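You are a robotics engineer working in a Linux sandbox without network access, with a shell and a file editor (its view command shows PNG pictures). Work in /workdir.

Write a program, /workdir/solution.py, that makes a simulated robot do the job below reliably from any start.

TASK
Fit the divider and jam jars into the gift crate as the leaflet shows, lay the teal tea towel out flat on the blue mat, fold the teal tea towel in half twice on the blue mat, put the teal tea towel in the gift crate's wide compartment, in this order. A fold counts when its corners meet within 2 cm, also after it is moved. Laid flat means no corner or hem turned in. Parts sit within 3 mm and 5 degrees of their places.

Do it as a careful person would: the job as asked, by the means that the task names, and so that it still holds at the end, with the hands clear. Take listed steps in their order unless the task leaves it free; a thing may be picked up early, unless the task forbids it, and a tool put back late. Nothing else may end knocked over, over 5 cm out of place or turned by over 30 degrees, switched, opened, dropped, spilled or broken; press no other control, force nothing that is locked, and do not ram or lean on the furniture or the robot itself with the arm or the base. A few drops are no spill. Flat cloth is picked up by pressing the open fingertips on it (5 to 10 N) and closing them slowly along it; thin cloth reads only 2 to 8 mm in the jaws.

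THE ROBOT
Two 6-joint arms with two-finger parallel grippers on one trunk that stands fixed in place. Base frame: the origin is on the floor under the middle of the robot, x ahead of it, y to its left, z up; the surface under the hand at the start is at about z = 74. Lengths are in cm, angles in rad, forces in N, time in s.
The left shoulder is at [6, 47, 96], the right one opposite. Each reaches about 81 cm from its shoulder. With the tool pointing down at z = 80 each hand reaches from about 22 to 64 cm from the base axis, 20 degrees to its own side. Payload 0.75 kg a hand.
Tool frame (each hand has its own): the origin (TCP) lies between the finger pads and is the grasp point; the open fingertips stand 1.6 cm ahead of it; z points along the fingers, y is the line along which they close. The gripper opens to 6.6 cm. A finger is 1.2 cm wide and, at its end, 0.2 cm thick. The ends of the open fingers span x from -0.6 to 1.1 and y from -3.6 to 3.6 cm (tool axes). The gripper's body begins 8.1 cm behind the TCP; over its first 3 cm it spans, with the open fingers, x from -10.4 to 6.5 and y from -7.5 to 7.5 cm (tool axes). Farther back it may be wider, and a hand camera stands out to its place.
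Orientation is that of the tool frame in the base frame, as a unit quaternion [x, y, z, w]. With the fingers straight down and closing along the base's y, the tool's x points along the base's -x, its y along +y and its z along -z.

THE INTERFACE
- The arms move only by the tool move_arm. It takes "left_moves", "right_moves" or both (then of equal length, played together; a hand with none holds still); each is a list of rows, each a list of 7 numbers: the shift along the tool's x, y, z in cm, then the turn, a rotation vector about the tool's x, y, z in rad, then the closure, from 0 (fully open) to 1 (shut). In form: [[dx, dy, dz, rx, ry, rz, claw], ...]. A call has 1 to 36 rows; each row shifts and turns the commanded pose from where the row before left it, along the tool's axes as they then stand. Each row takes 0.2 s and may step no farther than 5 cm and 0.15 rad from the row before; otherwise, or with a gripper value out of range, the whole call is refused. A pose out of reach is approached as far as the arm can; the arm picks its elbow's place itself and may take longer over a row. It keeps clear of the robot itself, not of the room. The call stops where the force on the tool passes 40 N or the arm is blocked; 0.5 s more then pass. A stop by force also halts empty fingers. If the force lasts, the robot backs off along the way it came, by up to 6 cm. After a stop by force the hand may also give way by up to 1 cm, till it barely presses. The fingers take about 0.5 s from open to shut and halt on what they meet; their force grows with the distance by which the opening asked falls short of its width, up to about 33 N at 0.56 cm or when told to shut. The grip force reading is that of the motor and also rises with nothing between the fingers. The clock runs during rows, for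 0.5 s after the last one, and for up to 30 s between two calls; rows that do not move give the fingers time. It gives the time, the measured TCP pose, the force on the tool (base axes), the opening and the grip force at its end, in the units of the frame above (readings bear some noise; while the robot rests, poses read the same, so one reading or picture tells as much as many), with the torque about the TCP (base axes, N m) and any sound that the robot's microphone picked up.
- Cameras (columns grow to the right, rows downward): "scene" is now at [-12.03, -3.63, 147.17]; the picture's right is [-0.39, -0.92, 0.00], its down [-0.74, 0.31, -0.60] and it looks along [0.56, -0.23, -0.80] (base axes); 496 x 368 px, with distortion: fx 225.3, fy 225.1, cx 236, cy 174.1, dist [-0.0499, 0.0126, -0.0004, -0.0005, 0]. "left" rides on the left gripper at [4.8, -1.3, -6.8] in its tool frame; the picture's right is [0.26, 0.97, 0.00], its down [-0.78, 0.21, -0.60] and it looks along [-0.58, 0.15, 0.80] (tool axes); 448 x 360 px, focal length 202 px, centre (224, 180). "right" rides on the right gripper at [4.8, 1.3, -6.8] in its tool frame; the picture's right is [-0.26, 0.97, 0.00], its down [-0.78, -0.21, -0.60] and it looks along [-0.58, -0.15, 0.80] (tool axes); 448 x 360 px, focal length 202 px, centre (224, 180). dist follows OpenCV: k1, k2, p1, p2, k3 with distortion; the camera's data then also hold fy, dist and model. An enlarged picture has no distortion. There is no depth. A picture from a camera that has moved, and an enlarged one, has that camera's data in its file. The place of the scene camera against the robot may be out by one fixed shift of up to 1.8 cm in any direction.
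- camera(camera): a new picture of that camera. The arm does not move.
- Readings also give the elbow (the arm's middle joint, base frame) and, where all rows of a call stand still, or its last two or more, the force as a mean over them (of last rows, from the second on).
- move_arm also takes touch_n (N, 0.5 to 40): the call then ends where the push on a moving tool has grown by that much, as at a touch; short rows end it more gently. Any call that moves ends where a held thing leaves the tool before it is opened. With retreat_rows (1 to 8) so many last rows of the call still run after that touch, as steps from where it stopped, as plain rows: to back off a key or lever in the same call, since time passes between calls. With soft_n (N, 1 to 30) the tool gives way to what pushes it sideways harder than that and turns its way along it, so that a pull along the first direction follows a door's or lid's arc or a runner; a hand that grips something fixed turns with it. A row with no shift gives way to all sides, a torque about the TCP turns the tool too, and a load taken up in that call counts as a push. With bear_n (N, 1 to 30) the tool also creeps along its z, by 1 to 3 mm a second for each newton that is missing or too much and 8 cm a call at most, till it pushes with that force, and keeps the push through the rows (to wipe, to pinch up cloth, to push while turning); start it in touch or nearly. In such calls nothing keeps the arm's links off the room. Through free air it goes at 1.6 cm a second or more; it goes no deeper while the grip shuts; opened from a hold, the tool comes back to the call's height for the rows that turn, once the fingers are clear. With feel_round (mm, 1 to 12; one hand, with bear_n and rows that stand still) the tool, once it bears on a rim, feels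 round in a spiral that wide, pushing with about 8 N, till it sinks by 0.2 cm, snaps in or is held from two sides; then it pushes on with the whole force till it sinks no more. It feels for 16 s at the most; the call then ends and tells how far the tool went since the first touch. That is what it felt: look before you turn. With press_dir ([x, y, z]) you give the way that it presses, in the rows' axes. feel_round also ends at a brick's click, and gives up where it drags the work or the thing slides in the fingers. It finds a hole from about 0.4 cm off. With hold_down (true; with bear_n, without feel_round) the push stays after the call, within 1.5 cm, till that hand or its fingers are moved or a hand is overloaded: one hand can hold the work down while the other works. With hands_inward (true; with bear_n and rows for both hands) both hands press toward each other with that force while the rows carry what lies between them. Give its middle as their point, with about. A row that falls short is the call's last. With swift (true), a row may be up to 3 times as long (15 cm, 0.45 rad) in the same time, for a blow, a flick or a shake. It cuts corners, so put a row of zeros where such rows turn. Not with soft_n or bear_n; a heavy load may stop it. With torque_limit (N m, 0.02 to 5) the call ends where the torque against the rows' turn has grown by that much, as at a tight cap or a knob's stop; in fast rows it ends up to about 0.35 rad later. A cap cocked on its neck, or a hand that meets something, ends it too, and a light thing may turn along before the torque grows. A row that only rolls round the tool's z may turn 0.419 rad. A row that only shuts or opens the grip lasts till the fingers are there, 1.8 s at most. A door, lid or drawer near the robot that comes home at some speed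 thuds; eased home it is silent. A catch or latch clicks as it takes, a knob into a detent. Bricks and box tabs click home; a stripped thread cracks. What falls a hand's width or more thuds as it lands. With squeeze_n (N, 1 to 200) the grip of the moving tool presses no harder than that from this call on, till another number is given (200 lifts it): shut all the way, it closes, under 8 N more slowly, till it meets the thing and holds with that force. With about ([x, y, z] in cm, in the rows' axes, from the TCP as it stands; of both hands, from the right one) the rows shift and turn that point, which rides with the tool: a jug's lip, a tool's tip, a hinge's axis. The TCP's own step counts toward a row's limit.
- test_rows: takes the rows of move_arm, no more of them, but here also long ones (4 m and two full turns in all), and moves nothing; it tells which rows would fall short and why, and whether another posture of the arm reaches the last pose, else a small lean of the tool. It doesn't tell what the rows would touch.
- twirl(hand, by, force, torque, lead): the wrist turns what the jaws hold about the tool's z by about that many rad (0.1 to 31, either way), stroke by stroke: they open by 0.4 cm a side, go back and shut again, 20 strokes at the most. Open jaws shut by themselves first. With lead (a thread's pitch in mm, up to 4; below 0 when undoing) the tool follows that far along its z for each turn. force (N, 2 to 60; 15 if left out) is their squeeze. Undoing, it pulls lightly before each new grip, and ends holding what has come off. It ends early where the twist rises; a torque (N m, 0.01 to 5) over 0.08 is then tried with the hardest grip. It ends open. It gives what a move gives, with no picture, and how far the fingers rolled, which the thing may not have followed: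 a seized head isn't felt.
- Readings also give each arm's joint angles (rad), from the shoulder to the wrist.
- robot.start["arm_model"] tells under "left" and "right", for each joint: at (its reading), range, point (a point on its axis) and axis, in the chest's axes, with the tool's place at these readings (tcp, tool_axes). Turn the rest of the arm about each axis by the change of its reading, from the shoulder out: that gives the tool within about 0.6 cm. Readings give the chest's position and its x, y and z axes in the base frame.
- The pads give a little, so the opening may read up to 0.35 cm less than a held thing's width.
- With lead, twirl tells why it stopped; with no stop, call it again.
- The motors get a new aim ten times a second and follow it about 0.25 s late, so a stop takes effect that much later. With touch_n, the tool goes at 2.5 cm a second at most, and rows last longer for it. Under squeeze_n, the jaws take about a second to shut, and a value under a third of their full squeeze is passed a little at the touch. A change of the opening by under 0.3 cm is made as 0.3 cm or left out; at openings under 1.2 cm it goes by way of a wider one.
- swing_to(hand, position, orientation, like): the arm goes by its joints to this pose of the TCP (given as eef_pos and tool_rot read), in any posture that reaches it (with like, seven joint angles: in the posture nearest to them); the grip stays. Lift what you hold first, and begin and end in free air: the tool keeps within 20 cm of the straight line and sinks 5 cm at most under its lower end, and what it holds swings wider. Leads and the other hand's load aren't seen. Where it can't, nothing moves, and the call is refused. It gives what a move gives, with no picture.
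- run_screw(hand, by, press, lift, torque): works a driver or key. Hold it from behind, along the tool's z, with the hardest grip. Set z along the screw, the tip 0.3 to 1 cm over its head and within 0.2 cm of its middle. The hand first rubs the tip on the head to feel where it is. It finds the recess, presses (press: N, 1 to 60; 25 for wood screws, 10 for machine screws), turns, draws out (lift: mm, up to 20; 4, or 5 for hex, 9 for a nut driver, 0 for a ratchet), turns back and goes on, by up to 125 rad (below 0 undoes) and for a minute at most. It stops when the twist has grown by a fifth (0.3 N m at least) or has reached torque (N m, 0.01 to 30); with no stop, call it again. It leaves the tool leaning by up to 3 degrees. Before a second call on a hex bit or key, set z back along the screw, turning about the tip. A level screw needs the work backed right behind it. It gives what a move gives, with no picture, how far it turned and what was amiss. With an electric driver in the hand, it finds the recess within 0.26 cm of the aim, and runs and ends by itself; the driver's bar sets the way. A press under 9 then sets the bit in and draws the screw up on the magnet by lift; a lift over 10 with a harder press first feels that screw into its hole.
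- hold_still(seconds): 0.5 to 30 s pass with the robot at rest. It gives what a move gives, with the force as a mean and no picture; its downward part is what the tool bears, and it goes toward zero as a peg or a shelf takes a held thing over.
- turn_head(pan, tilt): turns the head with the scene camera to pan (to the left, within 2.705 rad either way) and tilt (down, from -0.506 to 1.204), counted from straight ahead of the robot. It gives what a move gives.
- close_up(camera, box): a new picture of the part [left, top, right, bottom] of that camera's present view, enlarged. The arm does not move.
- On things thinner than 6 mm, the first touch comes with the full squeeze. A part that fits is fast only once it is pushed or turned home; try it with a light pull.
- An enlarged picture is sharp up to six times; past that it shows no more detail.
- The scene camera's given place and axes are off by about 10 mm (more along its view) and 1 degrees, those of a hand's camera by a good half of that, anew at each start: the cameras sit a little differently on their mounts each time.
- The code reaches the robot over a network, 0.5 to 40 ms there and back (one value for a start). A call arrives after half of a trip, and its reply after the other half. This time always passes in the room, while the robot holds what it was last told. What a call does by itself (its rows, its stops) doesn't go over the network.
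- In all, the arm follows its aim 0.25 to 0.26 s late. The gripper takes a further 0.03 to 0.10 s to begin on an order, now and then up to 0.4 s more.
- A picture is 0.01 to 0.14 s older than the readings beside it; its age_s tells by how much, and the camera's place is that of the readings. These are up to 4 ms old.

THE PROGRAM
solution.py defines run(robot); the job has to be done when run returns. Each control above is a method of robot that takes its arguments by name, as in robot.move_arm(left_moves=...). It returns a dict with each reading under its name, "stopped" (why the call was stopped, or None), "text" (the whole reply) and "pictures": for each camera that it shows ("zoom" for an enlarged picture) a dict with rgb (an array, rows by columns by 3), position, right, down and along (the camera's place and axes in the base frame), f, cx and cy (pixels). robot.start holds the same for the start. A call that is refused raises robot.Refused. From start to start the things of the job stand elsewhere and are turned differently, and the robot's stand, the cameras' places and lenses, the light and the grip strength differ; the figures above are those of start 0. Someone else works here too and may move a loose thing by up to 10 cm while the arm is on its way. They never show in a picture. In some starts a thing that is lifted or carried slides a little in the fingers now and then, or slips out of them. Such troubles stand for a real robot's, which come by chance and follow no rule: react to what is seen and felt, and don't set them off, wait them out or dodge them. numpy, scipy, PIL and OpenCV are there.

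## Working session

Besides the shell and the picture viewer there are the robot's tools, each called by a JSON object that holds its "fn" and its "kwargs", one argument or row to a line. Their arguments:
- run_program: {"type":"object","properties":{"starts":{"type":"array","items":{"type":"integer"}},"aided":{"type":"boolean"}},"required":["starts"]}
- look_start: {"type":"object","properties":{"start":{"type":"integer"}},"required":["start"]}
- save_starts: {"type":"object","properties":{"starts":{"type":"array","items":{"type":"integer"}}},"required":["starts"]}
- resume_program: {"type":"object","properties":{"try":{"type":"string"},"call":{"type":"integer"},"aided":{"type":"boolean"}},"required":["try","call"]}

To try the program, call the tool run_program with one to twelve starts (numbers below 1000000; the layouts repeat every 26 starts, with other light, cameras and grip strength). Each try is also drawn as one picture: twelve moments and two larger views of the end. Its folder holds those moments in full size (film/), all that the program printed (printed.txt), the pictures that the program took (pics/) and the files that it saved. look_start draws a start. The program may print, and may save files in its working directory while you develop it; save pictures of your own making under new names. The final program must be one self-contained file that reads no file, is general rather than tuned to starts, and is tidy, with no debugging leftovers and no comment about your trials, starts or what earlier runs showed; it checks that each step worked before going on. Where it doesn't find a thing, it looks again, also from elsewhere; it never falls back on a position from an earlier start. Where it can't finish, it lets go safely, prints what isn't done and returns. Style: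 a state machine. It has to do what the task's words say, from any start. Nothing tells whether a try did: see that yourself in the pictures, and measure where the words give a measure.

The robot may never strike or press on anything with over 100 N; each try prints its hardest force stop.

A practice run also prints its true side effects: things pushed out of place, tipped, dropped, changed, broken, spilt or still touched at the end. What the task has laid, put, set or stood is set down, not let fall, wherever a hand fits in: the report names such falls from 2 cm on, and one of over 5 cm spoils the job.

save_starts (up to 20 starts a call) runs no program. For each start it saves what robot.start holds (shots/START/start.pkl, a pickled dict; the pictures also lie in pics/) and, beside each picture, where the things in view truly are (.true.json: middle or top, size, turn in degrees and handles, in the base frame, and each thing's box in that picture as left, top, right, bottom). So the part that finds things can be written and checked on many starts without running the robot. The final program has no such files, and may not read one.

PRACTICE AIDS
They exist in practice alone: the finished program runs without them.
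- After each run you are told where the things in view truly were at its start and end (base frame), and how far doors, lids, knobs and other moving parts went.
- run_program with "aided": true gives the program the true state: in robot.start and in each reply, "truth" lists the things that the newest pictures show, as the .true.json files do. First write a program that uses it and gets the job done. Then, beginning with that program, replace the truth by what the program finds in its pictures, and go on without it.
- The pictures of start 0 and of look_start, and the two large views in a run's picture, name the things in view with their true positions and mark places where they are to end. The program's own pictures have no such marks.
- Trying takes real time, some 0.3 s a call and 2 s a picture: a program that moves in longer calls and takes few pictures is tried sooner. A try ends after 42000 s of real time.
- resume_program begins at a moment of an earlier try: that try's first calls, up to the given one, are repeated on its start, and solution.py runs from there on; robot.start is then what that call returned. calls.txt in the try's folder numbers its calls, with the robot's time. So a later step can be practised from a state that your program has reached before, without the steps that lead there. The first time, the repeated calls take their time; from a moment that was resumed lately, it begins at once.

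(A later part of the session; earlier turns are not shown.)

View /workdir/runs/104_start16/film.png

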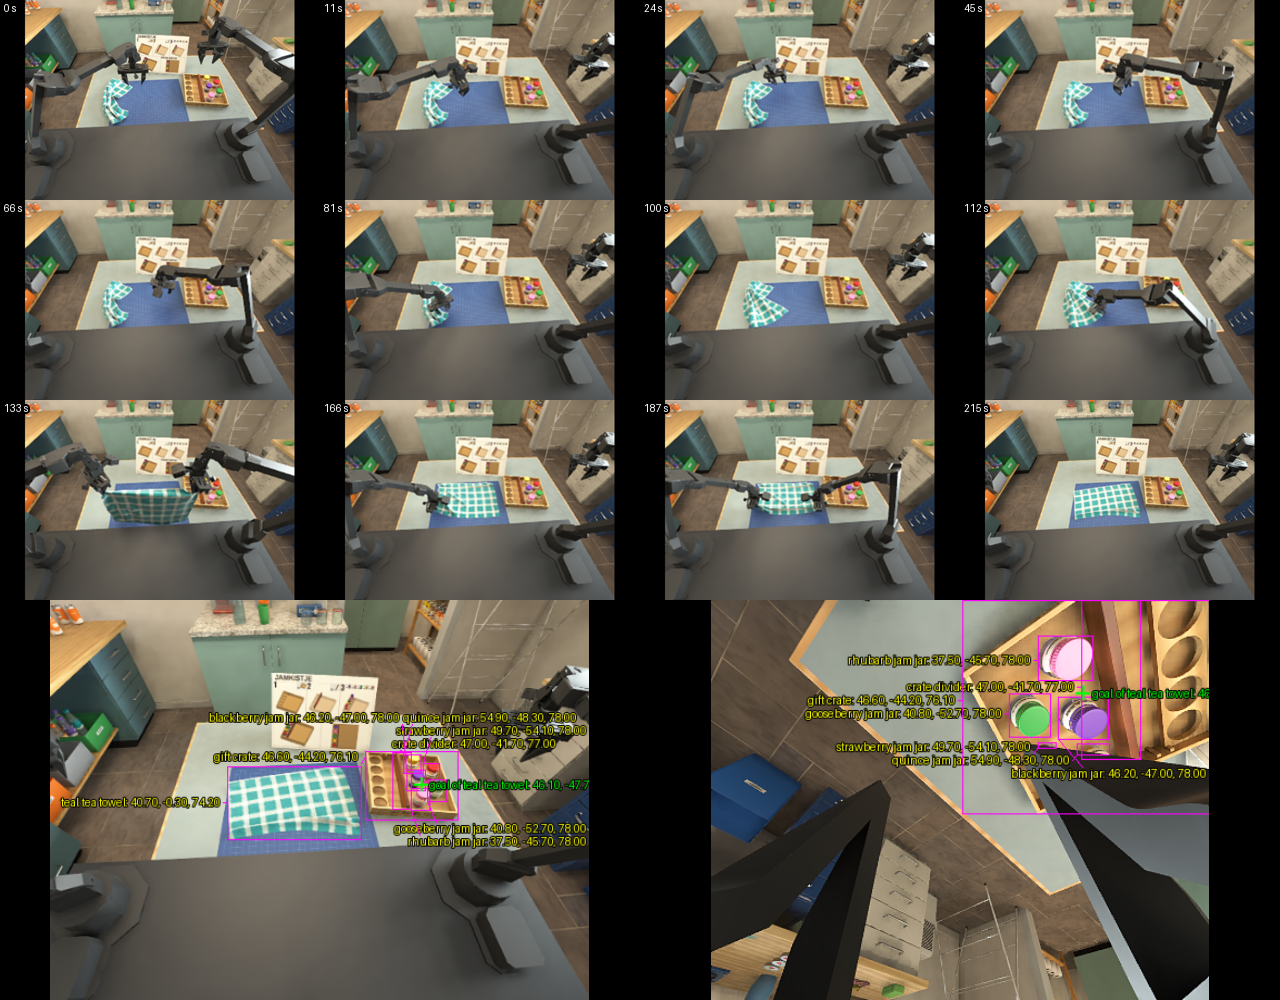

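```bash
cd /workdir && ls src dev && wc -l src/* && cat src/10_core.py
```

```text
dev:
ba1.py
ba2.py
cl.py
cl_old.py
cl_old2.py
core_old.py
e1.py
e10.py
e11.py
e12.py
e13.py
e14.py
e15.py
e16.py
e17.py
e18.py
e19.py
e2.py
e20.py
e21.py
e22.py
e23.py
e24.py
e25.py
e26.py
e27.py
e28.py
e29.py
e3.py
e30.py
e31.py
e32.py
e33.py
e34.py
e35.py
e36.py
e37.py
e38.py
e39.py
e4.py
e40.py
e41.py
e42.py
e43.py
e44.py
e45.py
e46.py
e47.py
e48.py
e49.py
e5.py
e50.py
e51.py
e52.py
e53.py
e54.py
e55.py
e6.py
e7.py
e8.py
e9.py
exlib.py
fr.py
g1.py
g2.py
g3.py
hv.py
kin0.py
last.sh
lay.py
logwrap.py
m.py
m2.py
mk.sh
rib.py
rp.py
s.sh
showlog.py
tv.py
tw.py
util.py

src:
10_core.py
20_vision.py
30_rig.py
40_crate_vision.py
50_packer.py
60_towel_vision.py
70_folder.py
  315 src/10_core.py
  160 src/20_vision.py
   90 src/30_rig.py
  238 src/40_crate_vision.py
  236 src/50_packer.py
  108 src/60_towel_vision.py
  208 src/70_folder.py
 1355 total
import itertools
import re

import cv2
import numpy as np
from scipy import ndimage
from scipy.optimize import least_squares, linear_sum_assignment
from scipy.spatial.transform import Rotation

TABLE_Z = 74.0
UP = np.array([0.0, 0.0, 1.0])


class Retry(Exception):
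    """A step did not work; the state machine decides what to try next."""


# ---------------------------------------------------------------- geometry

def unit(v):
    v = np.asarray(v, float)
    return v / (np.linalg.norm(v, axis=-1, keepdims=True) + 1e-12)


def dist(a, b):
    return float(np.linalg.norm(np.subtract(a, b)))


def wrap(angle):
    return (angle + np.pi) % (2 * np.pi) - np.pi


def heading(v):
    return float(np.arctan2(v[1], v[0]))


def along(angle):
    return np.array([np.cos(angle), np.sin(angle)])


def across(v):
    return np.array([-v[1], v[0]])


def at(xy, z):
    xy = np.asarray(xy, float)[..., :2]
    return np.concatenate([xy, np.broadcast_to(z, xy.shape[:-1])[..., None]], axis=-1)


def turn(rotvec):
    return Rotation.from_rotvec(rotvec).as_matrix()


def rotvec_of(matrix):
    return Rotation.from_matrix(matrix).as_rotvec()


def rot_y(angle):
    c, s = np.cos(angle), np.sin(angle)
    return np.array([[c, 0, s], [0, 1, 0], [-s, 0, c]])


def rot_z(angle):
    c, s = np.cos(angle), np.sin(angle)
    return np.array([[c, -s, 0], [s, c, 0], [0, 0, 1]])


def pointing_down(yaw, lean=(0.0, 0.0)):
    """Tool axes with the hand camera facing `yaw`; the fingertips lean toward the vector `lean` by its length."""
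    return turn([lean[1], -lean[0], 0.0]) @ rot_z(yaw) @ np.diag([-1.0, 1.0, -1.0])


class Pose:
    """A rigid frame: origin p and axes R (columns)."""

    def __init__(self, p=(0.0, 0.0, 0.0), R=np.eye(3)):
        self.p, self.R = np.array(p, float), np.array(R, float)

    def __matmul__(self, other):
        return Pose(self.p + self.R @ other.p, self.R @ other.R)

    def __call__(self, points):
        return np.asarray(points, float) @ self.R.T + self.p

    def inv(self):
        return Pose(-self.R.T @ self.p, self.R.T)

    def shifted(self, by):
        return Pose(self.p + by, self.R)

    def raised(self, height):
        return self.shifted(height * UP)

    def nudged(self, x):
        """This frame turned by x[:3] and shifted by x[3:], both in its own axes."""
        return self @ Pose(x[3:], turn(x[:3]))

    def offset_from(self, other):
        d = other.inv() @ self
        return np.r_[rotvec_of(d.R), d.p]

    @property
    def yaw(self):
        return heading(self.R[:, 0])


# ---------------------------------------------------------------- arms

UPPER_ARM = np.array([5.955, 0.0, 30.0])
FOREARM, HAND_LENGTH = 30.0, 19.97
FINGERTIP = 1.5
FULL_OPENING = 6.6
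JOINT_LOW = np.array([-2.9, -1.7, 0.50, -2.0, 0.15, -3.0])
JOINT_HIGH = np.array([2.9, 1.18, 3.0, 2.0, 2.14, 3.0])
JOINT_FRICTION = np.array([0.0025, 0.014, 0.0065, 0.0025, 0.0035, 0.0035])
JOINT_SAG = np.array([0.0, -0.020, -0.005, 0.0, 0.0, 0.0])
MAX_LEAN = 0.7
MAX_ROWS = 36


class Arm:
    """Kinematics and state of one arm. Its joints trail the command by sag and friction, which it learns and leads."""

    def __init__(self, side, start):
        self.side = side
        model = start["arm_model"][side]
        self.shoulder = np.add(start["chest position"], model["point"][1])
        mirror = np.sign(model["axis"][0][2])
        self.signs = np.array([mirror, 1, 1, mirror, 1, mirror])
        self.claw = 0.0
        self.offsets, self.base, self.mount = np.zeros(6), np.zeros(3), None
        self.read(start)
        self.goal = self.command = self.reading
        self.way, self.lag = np.zeros(6), np.c_[JOINT_SAG, JOINT_FRICTION]
        self.doubt = np.array([np.diag([0.01, 0.3 * f]) ** 2 for f in JOINT_FRICTION])

    def forward(self, q):
        upper = rot_z(q[0]) @ rot_y(q[1])
        fore = upper @ rot_y(q[2])
        R = fore @ rot_z(q[3]) @ rot_y(q[4]) @ rot_z(q[5])
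        return Pose(self.shoulder + self.base + upper @ UPPER_ARM + FOREARM * fore[:, 2] + HAND_LENGTH * R[:, 2], R)

    def inverse(self, pose):
        w = pose.p - HAND_LENGTH * pose.R[:, 2] - self.shoulder - self.base
        upper, crank = np.linalg.norm(UPPER_ARM), np.arctan2(UPPER_ARM[0], UPPER_ARM[2])
        bend = np.arccos(np.clip((w @ w - upper ** 2 - FOREARM ** 2) / (2 * upper * FOREARM), -1, 1))
        lift = np.arctan2(np.hypot(w[0], w[1]), w[2]) - np.arctan2(FOREARM * np.sin(bend),
                                                                   upper + FOREARM * np.cos(bend))
        q = [heading(w), lift - crank, bend + crank]
        m = (rot_z(q[0]) @ rot_y(q[1] + q[2])).T @ pose.R
        return np.array(q + [np.arctan2(m[1, 2], m[0, 2]), np.arccos(np.clip(m[2, 2], -1, 1)),
                             np.arctan2(m[2, 1], -m[2, 0])])

    def margin(self, pose):
        """How far (rad) the nearest joint stays from its end at this pose; below zero it is out of reach."""
        q = self.inverse(pose) - self.offsets
        return float(np.minimum(q - JOINT_LOW, JOINT_HIGH - q).min())

    def true_pose(self, q, reading):
        """Where the tool is at these motor readings, once the joints' offsets are allowed for."""
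        return self.forward(q + self.offsets).shifted(reading.p - self.forward(q).p + self.base)

    def read(self, reply):
        self.q = np.delete(reply[self.side + "_joint angles"], 2) * self.signs
        self.reading = Pose(reply[self.side + "_eef_pos"], self.forward(self.q).R)
        self.pose = self.true_pose(self.q, self.reading)
        self.width = reply[self.side + "_width"]
        self.force = np.array(reply[self.side + "_ft_force"])

    @property
    def tip(self):
        return self.pose([0.0, 0.0, FINGERTIP])

    @property
    def yaw(self):
        return heading(-self.pose.R[:, 0])

    def reach(self, tip, yaw, lean=(0.0, 0.0), level=False, margin=0.03):
        """The pose with the fingertips at `tip`, leaning outward as far as the reach needs (None if it is too far).

        With `level` it leans only about the closing line, so that both fingertips stay at one height."""
        way = unit(np.subtract(tip, self.shoulder)[:2])
        if level:
            way = along(yaw) * np.sign(along(yaw) @ way)
        for more in np.arange(0.0, MAX_LEAN, 0.02):
            R = pointing_down(yaw, more * way + lean)
            pose = Pose(tip - FINGERTIP * R[:, 2], R)
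            if self.margin(pose) > margin and self.inverse(pose)[2] > np.interp(more, [0, 0.35, 0.6], [1.1, 1.0, 0.6]):
                return pose
        return None

    def learn_lag(self):
        """After a move through free air: a Kalman update of each joint's sag and friction from what it fell short by."""
        h = np.c_[np.ones(6), self.way]
        ph = np.einsum("jab,jb->ja", self.doubt, h)
        gain = ph / (np.sum(ph * h, axis=1) + 0.002 ** 2)[:, None]
        self.lag = self.lag + gain * (self.inverse(self.goal) - self.inverse(self.pose))[:, None]
        self.doubt = self.doubt - gain[:, :, None] * ph[:, None]

    def line(self, a, b, count):
        """Poses on the straight line from a to b, turning the way the joints would."""
        qa, qb = self.inverse(a), self.inverse(b)
        return [Pose(a.p + t * (b.p - a.p), self.forward(qa + t * (qb - qa)).R)
                for t in np.arange(1, count + 1) / count]

    def steps(self, a, b, step):
        spin = np.abs(self.inverse(b) - self.inverse(a))
        angle = max(np.linalg.norm(rotvec_of(a.R.T @ b.R)), spin[5] - spin[0])
        return max(1, int(np.ceil(max(dist(a.p, b.p) / step, angle / min(0.11, 0.06 * step)))))

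    def commands(self, poses):
        """The commands under which the tool passes through these poses."""
        commands, q = [], self.inverse(self.pose)
        self.doubt = self.doubt + np.diag([0.0015 + 0.0002 * dist(self.pose.p, poses[-1].p), 0.0]) ** 2
        for self.goal in poses:
            need = self.inverse(self.goal) - q
            self.way = np.where(np.abs(need) > 0.001, np.sign(need), self.way)
            q = q + need
            commands.append(self.forward(q - self.offsets + self.lag[:, 0] + self.way * self.lag[:, 1]).shifted(-self.base))
        return commands

    def rows(self, commands, claws):
        """Gives (row, command after it) for each row that it takes to pass through these commands."""
        rows, here = [], self.command
        for there, claw in zip(commands, claws):
            x = there.offset_from(here)
            parts = int(max(np.linalg.norm(x[:3]) / 0.149, np.linalg.norm(x[3:]) / 4.95)) + 1
            for k in range(parts):
                row = [*turn(-x[:3] * k / parts) @ x[3:] / parts, *x[:3] / parts, claw]
                rows.append(([float(v) for v in row], here.nudged(x * (k + 1) / parts)))
            here = there
        return rows


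def claw_for(opening):
    return float(np.clip(1 - opening / FULL_OPENING, 0, 1))


class Body:
    """The robot's two arms and head."""

    def __init__(self, robot):
        self.robot = robot
        self.left, self.right = Arm("left", robot.start), Arm("right", robot.start)
        self.arms = (self.left, self.right)
        self.reply = robot.start

    def note(self, reply):
        self.reply = reply
        for arm in self.arms:
            arm.read(reply)
        return reply

    def send(self, rows, **options):
        """Plays {arm: rows}; gives the reason if that was stopped."""
        count = max(len(r) for r in rows.values())
        rows = {arm: r + [([0.0] * 6 + r[-1][0][6:], r[-1][1])] * (count - len(r)) for arm, r in rows.items()}
        done = 0
        while done < count:
            part = {arm: r[done:done + MAX_ROWS] for arm, r in rows.items()}
            stopped = self.note(self.robot.move_arm(**{arm.side + "_moves": [row for row, _ in r]
                                                       for arm, r in part.items()}, **options))["stopped"]
            row = re.search(r"row (\d+)", stopped or "")
            played = int(row.group(1)) if row else min(MAX_ROWS, count - done)
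            for arm, r in part.items():
                before = r[played - 2][1] if played > 1 else arm.command
                arm.claw, arm.command = r[played - 1][0][6], r[played - 1][1]
                if stopped:
                    way = unit(arm.command.p - before.p)
                    arm.command = arm.command.shifted(way * (way @ (arm.reading.p - arm.command.p)))
            if stopped:
                dbg('STOP', stopped[:110], [arm.width for arm in rows])  # DBG
            if stopped and "left the tool" not in stopped:
                return stopped
            done += played
        return None

    def move(self, routes, step=3.5, opening=None, free=True, **options):
        """Takes each arm of {arm: [poses]} through its poses on straight lines, all in step."""
        paths = {arm: [] for arm in routes}
        last = {arm: arm.pose for arm in routes}
        for goals in zip(*routes.values()):
            count = max(arm.steps(last[arm], goal, step) for arm, goal in zip(routes, goals))
            for arm, goal in zip(routes, goals):
                paths[arm] += arm.line(last[arm], goal, count)
                last[arm] = goal
        stopped = self.send({arm: arm.rows(arm.commands(path),
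                                           itertools.repeat(arm.claw if opening is None else claw_for(opening)))
                             for arm, path in paths.items()}, **options)
        if free and not stopped:
            for arm in routes:
                arm.learn_lag()
        return stopped

    def go(self, arm, *poses, **options):
        return self.move({arm: poses}, **options)

    def grip(self, arms, opening, count=1, wait=0, **options):
        """Brings the fingers to this opening over `count` rows."""
        claws = {arm: [*np.linspace(arm.claw, claw_for(opening), count + 1)[1:], *[claw_for(opening)] * wait]
                 for arm in arms}
        return self.send({arm: arm.rows([arm.command] * len(c), c) for arm, c in claws.items()}, **options)

    def press(self, arm, force, shifts, openings):
        """Bears down with this force while the tool passes through the shifts and the fingers through the openings."""
        start = arm.command
        rows = arm.rows([start.shifted(shift) for shift in shifts], [claw_for(w) for w in openings])
        return self.send({arm: rows}, bear_n=force, press_dir=(start.R.T @ -UP).tolist())

    def jump(self, arm, goal):
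        """Commands a nearby pose outright, so that the command is known again after a press or a stop."""
        arm.command = arm.commands([goal])[0]
        self.note(self.robot.swing_to(hand=arm.side, position=arm.command.p.tolist(),
                                      orientation=Rotation.from_matrix(arm.command.R).as_quat().tolist()))
        arm.learn_lag()
```

```bash
cd /workdir && cat src/60_towel_vision.py src/70_folder.py
```

```text
# ---------------------------------------------------------------- the towel as seen from above

TOWEL = np.array([45.0, 33.0])
CLOTH_Z = TABLE_Z + 0.1
CHECK, STRIPE = 5.85, 2.0
FIRST_STRIPE = {True: 5.6, False: 4.05}
QUADRANTS = np.array([[1, 1], [-1, 1], [-1, -1], [1, -1]])


def is_teal(rgb):
    r, g, b = np.moveaxis(rgb, -1, 0)
    return (g - r > 0.3 * g) & (np.abs(g - b) < 0.45 * (g - r)) & (g > 40)


class Corner:
    """A point of the outline that looks like a corner of the towel. `sides` lead away from it, backward and forward
    along the outline; `hems` tells for each whether it is white, as two of the towel's four edges are."""

    def __init__(self, index, p, sides, score, hems):
        self.index, self.p, self.sides, self.score, self.hems = index, p, sides, score, hems
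        self.inward = unit(sides.sum(axis=0))


class Cloth:
    """The towel's mask and outline (anticlockwise, a point every STEP cm) on the level plane at height z."""
    PITCH, STEP = 0.15, 0.25

    def __init__(self, view, mat, centre, half, z=CLOTH_Z):
        self.points = plan_points(centre, half, self.PITCH)
        pixels = view.project(at(self.points, z))
        self.seen = view.sees(pixels)
        self.top = top = view.sample(cv2.GaussianBlur(view.rgb, (0, 0), 0.7), pixels)
        teal = opened(is_teal(top) & self.seen, 2)
        if not teal.any():
            raise Retry("the towel is not in view")
        near = (ndimage.distance_transform_edt(~teal) * self.PITCH < 1.7) & ~has_colour(top, *WOOD[:2], 0.35)
        beyond = np.max(np.abs(view.onto(pixels) - mat) - MAT_HALF, axis=-1)
        on_mat, on_table = (beyond < -0.3) & self.seen, (beyond > 0.3) & self.seen
        bare = (on_table & ~near & is_pale(top)).astype(np.float32)
        table, weight = (cv2.blur(image, (80, 80)) for image in (top[..., 1] * bare, bare))
        mask = closed(teal | near & (top[..., 1] * weight > 1.14 * table), 1.5 / self.PITCH)
        if np.any(on_mat & ~near):
            blueness = (top[..., 2] - top[..., 1]) / (top[..., 2] + top[..., 1] + 1)
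            limit = (np.median(blueness[on_mat & ~near]) + np.median(blueness[mask])) / 2
            mask = np.where(on_mat, near & (blueness < limit), mask & (blueness < limit))
        mask = closed(mask, 2) | closed(mask, 2.5 / self.PITCH) & on_table
        labels, count = ndimage.label(opened(ndimage.binary_fill_holes(mask), 2))
        self.mask = labels == np.argmax(np.bincount(labels[teal], minlength=count + 2)[1:]) + 1
        self.area = self.mask.sum() * self.PITCH ** 2
        if self.area < 10:
            raise Retry("the towel is not in view")
        self.tealness = (top[..., 1] - top[..., 0]) / (top[..., 1] + 1)
        self.outline = self.trace()

    def trace(self):
        contour = max(cv2.findContours(self.mask.astype(np.uint8), cv2.RETR_EXTERNAL, cv2.CHAIN_APPROX_NONE)[0], key=len)
        line = ndimage.gaussian_filter1d(self.points[contour[:, 0, 1], contour[:, 0, 0]], 1.0, axis=0, mode="wrap")
        if cv2.contourArea(line.astype(np.float32), oriented=True) < 0:
            line = line[::-1]
        run = np.cumsum(np.linalg.norm(line - np.roll(line, 1, axis=0), axis=1))
        return np.array([np.interp(np.arange(0, run[-1], self.STEP), run, v, period=run[-1]) for v in line.T]).T

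    def sample(self, image, xy):
        cells = np.moveaxis((np.asarray(xy) - self.points[0, 0]) / self.PITCH, -1, 0)
        return ndimage.map_coordinates(image.astype(np.float32), cells, order=1)

    def corners(self):
        """The outline's sharp points, those whose checks run as at a corner of the towel first."""
        back, ahead = (unit(np.roll(self.outline, k * int(2.5 / self.STEP), axis=0) - self.outline) for k in (1, -1))
        bend = wrap(np.arctan2(*ahead.T[::-1]) - np.arctan2(*-back.T[::-1]))
        peaks = np.flatnonzero((bend > 0.7) & (bend == ndimage.maximum_filter1d(bend, int(4 / self.STEP), mode="wrap")))
        return sorted((self.corner_at(k) for k in peaks), key=lambda corner: -corner.score)

    def corner_at(self, index):
        p, n = self.outline[index], len(self.outline)
        sides = np.array([unit(self.outline[(index + k * int(3.5 / self.STEP)) % n]
                               - self.outline[(index + k * int(0.75 / self.STEP)) % n]) for k in (-1, 1)])
        grid = plan_points((3.4, 3.4), (3.2, 3.2), 0.2)
        best = (-1.0, None)
        for turns in itertools.product((-0.2, 0, 0.2), repeat=2):
            axes = np.array([along(heading(side) + a) for side, a in zip(sides, turns)])
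            patch = self.sample(np.clip(self.tealness, 0.15, 0.5), p + grid @ axes)
            for hems, *scales in itertools.product(itertools.product((True, False), repeat=2), *[(0.85, 1.0)] * 2):
                stripes = [np.abs(wrap((grid[..., k] / scales[k] - FIRST_STRIPE[hems[k]]) * 2 * np.pi / CHECK))
                           < np.pi * STRIPE / CHECK for k in (0, 1)]
                score = -np.corrcoef(patch.ravel(), (stripes[0] | stripes[1]).ravel())[0, 1]
                best = max(best, (score - 0.15 * np.abs(turns).sum() - 0.3 * (2 - sum(scales)), hems))
        return Corner(index, p, sides, *best)

    def rectangle(self, size=None):
        """The level pose (x along the longer side) and size of the rectangle that fits the outline best."""
        middle, sides, angle = cv2.minAreaRect(self.outline.astype(np.float32))
        yaw = np.radians(angle) + np.pi / 2 * (sides[1] > sides[0])

        def misfit(x):
            local = level_pose(x[:2], x[2]).inv()(at(self.outline, TABLE_Z))[:, :2]
            return np.max(np.abs(local) - (x[3:] if size is None else size) / 2, axis=1)

        x = least_squares(misfit, np.r_[middle, yaw, max(sides), min(sides)], loss="cauchy", f_scale=0.3).x
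        return level_pose(x[:2], x[2]), x[3:]

    def flaw(self, pose, size):
        """How far at the most the outline and this rectangle stray from each other."""
        local = pose.inv()(at(self.outline, TABLE_Z))[:, :2]
        corners = np.linalg.norm(local[:, None] - QUADRANTS * size / 2, axis=-1).min(axis=0)
        return max(np.abs(np.max(np.abs(local) - size / 2, axis=1)).max(), corners.max() - 0.3)


# ---------------------------------------------------------------- handling the towel

HAND_BODY = np.array([[x, side * y, -8.1] for x, y in ((-10.4, 4), (-3, 7.5), (3, 7.5), (6.5, 4)) for side in (-1, 0, 1)])
EMPTY = 0.07


def lean_of(pose):
    return float(np.arccos(np.clip(-pose.R[2, 2], -1, 1)))


def lowest_edge(pose):
    """Where along the tool's x the fingertips bear on the mat."""
    return float(np.interp(pose.R[2, 0], [-0.06, 0.06], [1.1, -0.6]))


class CornerGrip:
    """A way to pinch a corner. The outer fingertip starts at `start` from its tip and sweeps along `inward`, which
    is a mix of the corner's two edges."""

    def __init__(self, arm, corner, mix, side):
        self.arm, self.tip, self.inward = arm, corner.p, unit(mix @ corner.sides)
        self.start, self.bite = (1.7 - 0.7 * np.array(mix)) @ corner.sides, 4.0 if all(mix) else 4.5
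        self.yaw = heading(self.inward) + side * np.pi / 2

    def spot(self, tip, spin):
        return tip + rot_z(spin)[:2, :2] @ (self.start + self.bite * self.inward)


class Folder(Packer):
    """Spreads and folds the towel. Heights are those of the fingertips over the mat."""

    def __init__(self, robot):
        super().__init__(robot)
        self.cloth = None

    # -- looking

    def survey_towel(self):
        self.park()
        centre, half = np.array([47.0, -5.0]), np.array([30.0, 60.0])
        for _ in range(2):
            self.cloth = Cloth(self.survey(centre, half), self.mat, centre, half)
            low, high = self.cloth.outline.min(axis=0), self.cloth.outline.max(axis=0)
            centre, half = (low + high) / 2, (high - low) / 2 + 6
        return self.cloth

    # -- poses

    def is_clear(self, pose):
        """Whether the gripper's body stays off the trunk, the crate with its jars, and the leaflet behind the mat."""
        body = pose(HAND_BODY)
        x, y, height = (self.crate.inv()(body)).T
        crate_top = np.where(x < SLOT_X + 2, LID_TOP, CRATE_RIM)
        return not np.any((body[:, 0] < TRUNK_FRONT + 1) & (body[:, 2] < TRUNK_TOP + 0.8)
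                          | (body[:, 0] > self.mat[0] + MAT_HALF[0] + 0.4 * height) & (body[:, 1] < self.mat[1] + 20)
                          | (np.abs(x) < CRATE_HALF[0] + 1) & (np.abs(y) < CRATE_HALF[1] + 1) & (height < crate_top + 0.8))

    def tool(self, arm, xy, height, yaw, lean=(0.0, 0.0), level=False):
        pose = arm.reach(at(xy, CLOTH_Z + height), yaw, np.array(lean), level, 0.08 if height < 1 else 0.03)
        if pose is None or not self.is_clear(pose):
            raise Retry("the towel is out of reach")
        return pose.raised(-lowest_edge(pose) * pose.R[2, 0])

    def held_corner(self, grip, tip, height, spin):
        """The tool's pose with the pinched corner's tip over `tip`, turned by `spin` from how it lay."""
        return self.tool(grip.arm, grip.spot(tip, spin), height, grip.yaw + spin, level=height < 1)

    def corner_grip(self, arm, corner, stops, mixes):
        """The first kind of grip that can pinch the corner and take it through the stops (tip, height, spin)."""
        stops, options = [(corner.p, 0, 0), *stops], []
        for (rank, mix), side in itertools.product(enumerate(mixes), (-1, 1)):
            grip = CornerGrip(arm, corner, mix, side)
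            try:
                first = self.held_corner(grip, *stops[0])
                grip.start = grip.start - 0.6 * lowest_edge(first) * first.R[:2, 0]
                poses = [self.held_corner(grip, *stop) for stop in stops]
            except Retry:
                continue
            rolls = np.array([arm.inverse(pose)[5] for pose in poses])
            if lean_of(poses[0]) < 0.53 and np.all(np.abs(np.diff(rolls + [spin for *_, spin in stops])) < np.pi):
                grip.cost = 0.4 * rank + lean_of(poses[0]) + 0.5 * lean_of(poses[-1]) + 0.01 * np.abs(rolls).max()
                options.append(grip)
        return min(options, key=lambda grip: grip.cost, default=None)

    # -- gripping

    def hover(self, arm, pose, opening):
        self.go(arm, pose.raised(9), pose.raised(3), opening=opening)
        self.go(arm, pose.raised(0.9), step=1.0)

    def close_on(self, arm, pose_at, opening, force):
        """Presses the open fingertips on the cloth and shuts them slowly; pose_at gives the pose for each opening."""
        self.hover(arm, pose_at(opening), opening)
        openings = opening * np.r_[np.ones(7), np.linspace(1, 0, 15)[1:], 0, 0]
        first, start = pose_at(opening), arm.command
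        commands = [Pose(start.p + pose.p - first.p, pose.R @ first.R.T @ start.R) for pose in map(pose_at, openings)]
        self.send({arm: arm.rows(commands, map(claw_for, openings))}, bear_n=force, press_dir=(start.R.T @ -UP).tolist())
        dbg('pinch', arm.side, arm.width, arm.pose.p - pose_at(0).p, 'lean %.2f' % lean_of(first))  # DBG
        self.jump(arm, pose_at(0).raised(1.5))
        dbg_hand(self, arm)  # DBG

    def pinch(self, arm, spot, inward, yaw, opening, force, rise):
        """The inner fingertip stays at `spot`, `rise` higher than the outer one, which sweeps the cloth toward it."""
        meeting = self.tool(arm, spot, 0, yaw, level=True)

        def pose_at(width):
            roll = np.arcsin(rise / max(width, 2.0))
            R = turn(np.cross(at(inward, 0), UP) * roll) @ meeting.R
            return Pose(meeting(FINGERTIP * UP) + at(-inward, np.sin(roll)) * width / 2 - FINGERTIP * R[:, 2], R)

        self.close_on(arm, pose_at, opening, force)

    def pinch_corner(self, grip):
        for grip.bite in grip.bite + np.array([0, 1.5, 0.7]):
            self.pinch(grip.arm, grip.spot(grip.tip, 0), grip.inward, grip.yaw, grip.bite, 5, 0.05)
            if grip.arm.width > EMPTY:
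                break
            self.go(grip.arm, grip.arm.pose.raised(3), step=1.5)
        self.check_cloth(grip.arm)

    def check_cloth(self, *arms):
        if not all(EMPTY < arm.width < 1.2 for arm in arms):
            raise Retry("the towel is not in the fingers")

    def draw(self, routes, step):
        """Moves the hands that hold the towel."""
        stopped = self.move(routes, step=step)
        self.check_cloth(*routes)
        if stopped:
            raise Retry("the towel was held back")

    def smooth_out(self, *grips):
        """Opens the fingers on the mat so that the outer ones stroke the pinched pleats flat and draw the hem taut."""
        shares = np.r_[np.zeros(4), np.linspace(0, 1, 13)[1:], 1]
        middle, rows = np.mean([grip.arm.tip for grip in grips], axis=0), {}
        for grip in grips:
            arm, opening = grip.arm, min(FULL_OPENING, grip.bite + 1.5)
            outward = -along(heading(grip.inward) + arm.yaw - grip.yaw)
            stroke = at(outward * (opening / 2 + 0.5) + 0.02 * (arm.tip - middle)[:2], 0)
            rows[arm] = arm.rows([arm.command.shifted(stroke * t) for t in shares], map(claw_for, opening * shares))
        self.send(rows, bear_n=4)
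        for arm in rows:
            self.jump(arm, arm.pose.raised(4))
            dbg_hand(self, arm)  # DBG

    # -- spreading

    def drag_corner(self, arm, corner, goal):
        """Draws a corner over the mat so that its tip comes to lie at `goal`."""
        spin = wrap(heading(corner.p - goal) - heading(corner.inward))
        stops = [(corner.p + t * (goal - corner.p), height, spin * min(1, 2 * t))
                 for t, height in ((0.1, 4), (0.5, 5), (0.9, 3), (1, 0.6))]
        grip = self.corner_grip(arm, corner, stops, [(1, 1), (1, 0), (0, 1)])
        if grip is None:
            raise Retry("the towel is out of reach")
        self.pinch_corner(grip)
        self.draw({arm: [self.held_corner(grip, *stop) for stop in stops]}, 2.5)
        self.smooth_out(grip)

    def lay_plan(self, first, second, place, way):
        """Grips and stops for lifting the towel by two corners and laying it down along x (`way` is 1) or back."""
        drop, start = TOWEL[1] - 5, np.clip(place[0] - way * TOWEL[1] / 2, 27, 57)
        end = min(place[0] + way * (TOWEL[1] / 2 - 1.5), start + way * 29.5 + 99 * (way > 0))
        chord, plan = heading(second.p - first.p), []
        for corner, side in ((first, -1), (second, 1)):
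            spin = wrap(way * np.pi / 2 - chord) + wrap(chord + np.pi / 2 + side * np.pi / 4 - heading(corner.inward))
            y = place[1] + way * side * (TOWEL[0] / 2 + 0.2)
            lift = [(corner.p + t * ((start, y) - corner.p), height, t * spin)
                    for t, height in ((0.05, 8), (0.5, 22), (1, drop + 3))]
            lay = [((x, y), height, spin) for x, height in (
                (start, drop + 1), (start + way * 5, drop - 3), (end - way * 12, drop / 2), (end + way * 1.5, 4.5),
                (end + way * 1.5, 3.3), (end + way * 1.3, 2.2), (end + way * 0.7, 1.4), (end, 0.6))]
            grip = self.corner_grip(self.left if way * side > 0 else self.right, corner, lift + lay,
                                    [(0, 1)[::side], (1, 1)])
            if grip is None:
                return None
            plan.append((grip, lift, lay))
        return plan

    def lay_out(self, plan):
        for grip, _, _ in plan:
            self.pinch_corner(grip)
        self.draw({grip.arm: [self.held_corner(grip, *stop) for stop in lift] for grip, lift, _ in plan}, 2.5)
        for _ in range(4): dbg_towel(self, 'hang'); self.robot.hold_still(seconds=0.7)  # DBG
        snap(self, 'hang', plan)  # DBG
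        self.draw({grip.arm: [self.held_corner(grip, *stop) for stop in lay] for grip, _, lay in plan}, 1.5)
        dbg_towel(self, 'laid')  # DBG
        self.smooth_out(*(grip for grip, _, _ in plan))

    def free_place(self):
        """Where the towel's middle is to lie, its long side along y: on the mat and clear of the crate."""
        corners = QUADRANTS * CRATE_HALF
        rim = self.crate(at(np.linspace(corners, np.roll(corners, 1, axis=0), 30).reshape(-1, 2), 0))
        x = min(45.0, self.mat[0] + 3)
        edge = rim[np.abs(rim[:, 0] - x) < TOWEL[1] / 2 + 2, 1].max(initial=-np.inf)
        return np.array([x, max(self.mat[1], min(self.mat[1] + 2.5, -2), edge + 2 + TOWEL[0] / 2)])

    def corner_pairs(self):
        """Pairs of corners that seem to share an edge, the likeliest first; the cloth lies to the left of that edge."""
        corners, pairs = self.cloth.corners(), []
        for first, second in itertools.permutations(corners, 2):
            run = {c: (c.index - first.index) % len(self.cloth.outline) * Cloth.STEP for c in corners}
            skipped = max([c.score for c in corners if 0 < run[c] < run[second]], default=0)
            pairs.append((first.score + second.score + 0.1 * (first.hems[1] == second.hems[0]) - max(skipped - 0.4, 0)
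                          - 0.03 * max(0, 30 - run[second], run[second] - 49) - 0.012 * max(0, 42 - run[second]), first, second))
        return sorted(pairs, key=lambda pair: -pair[0])
```

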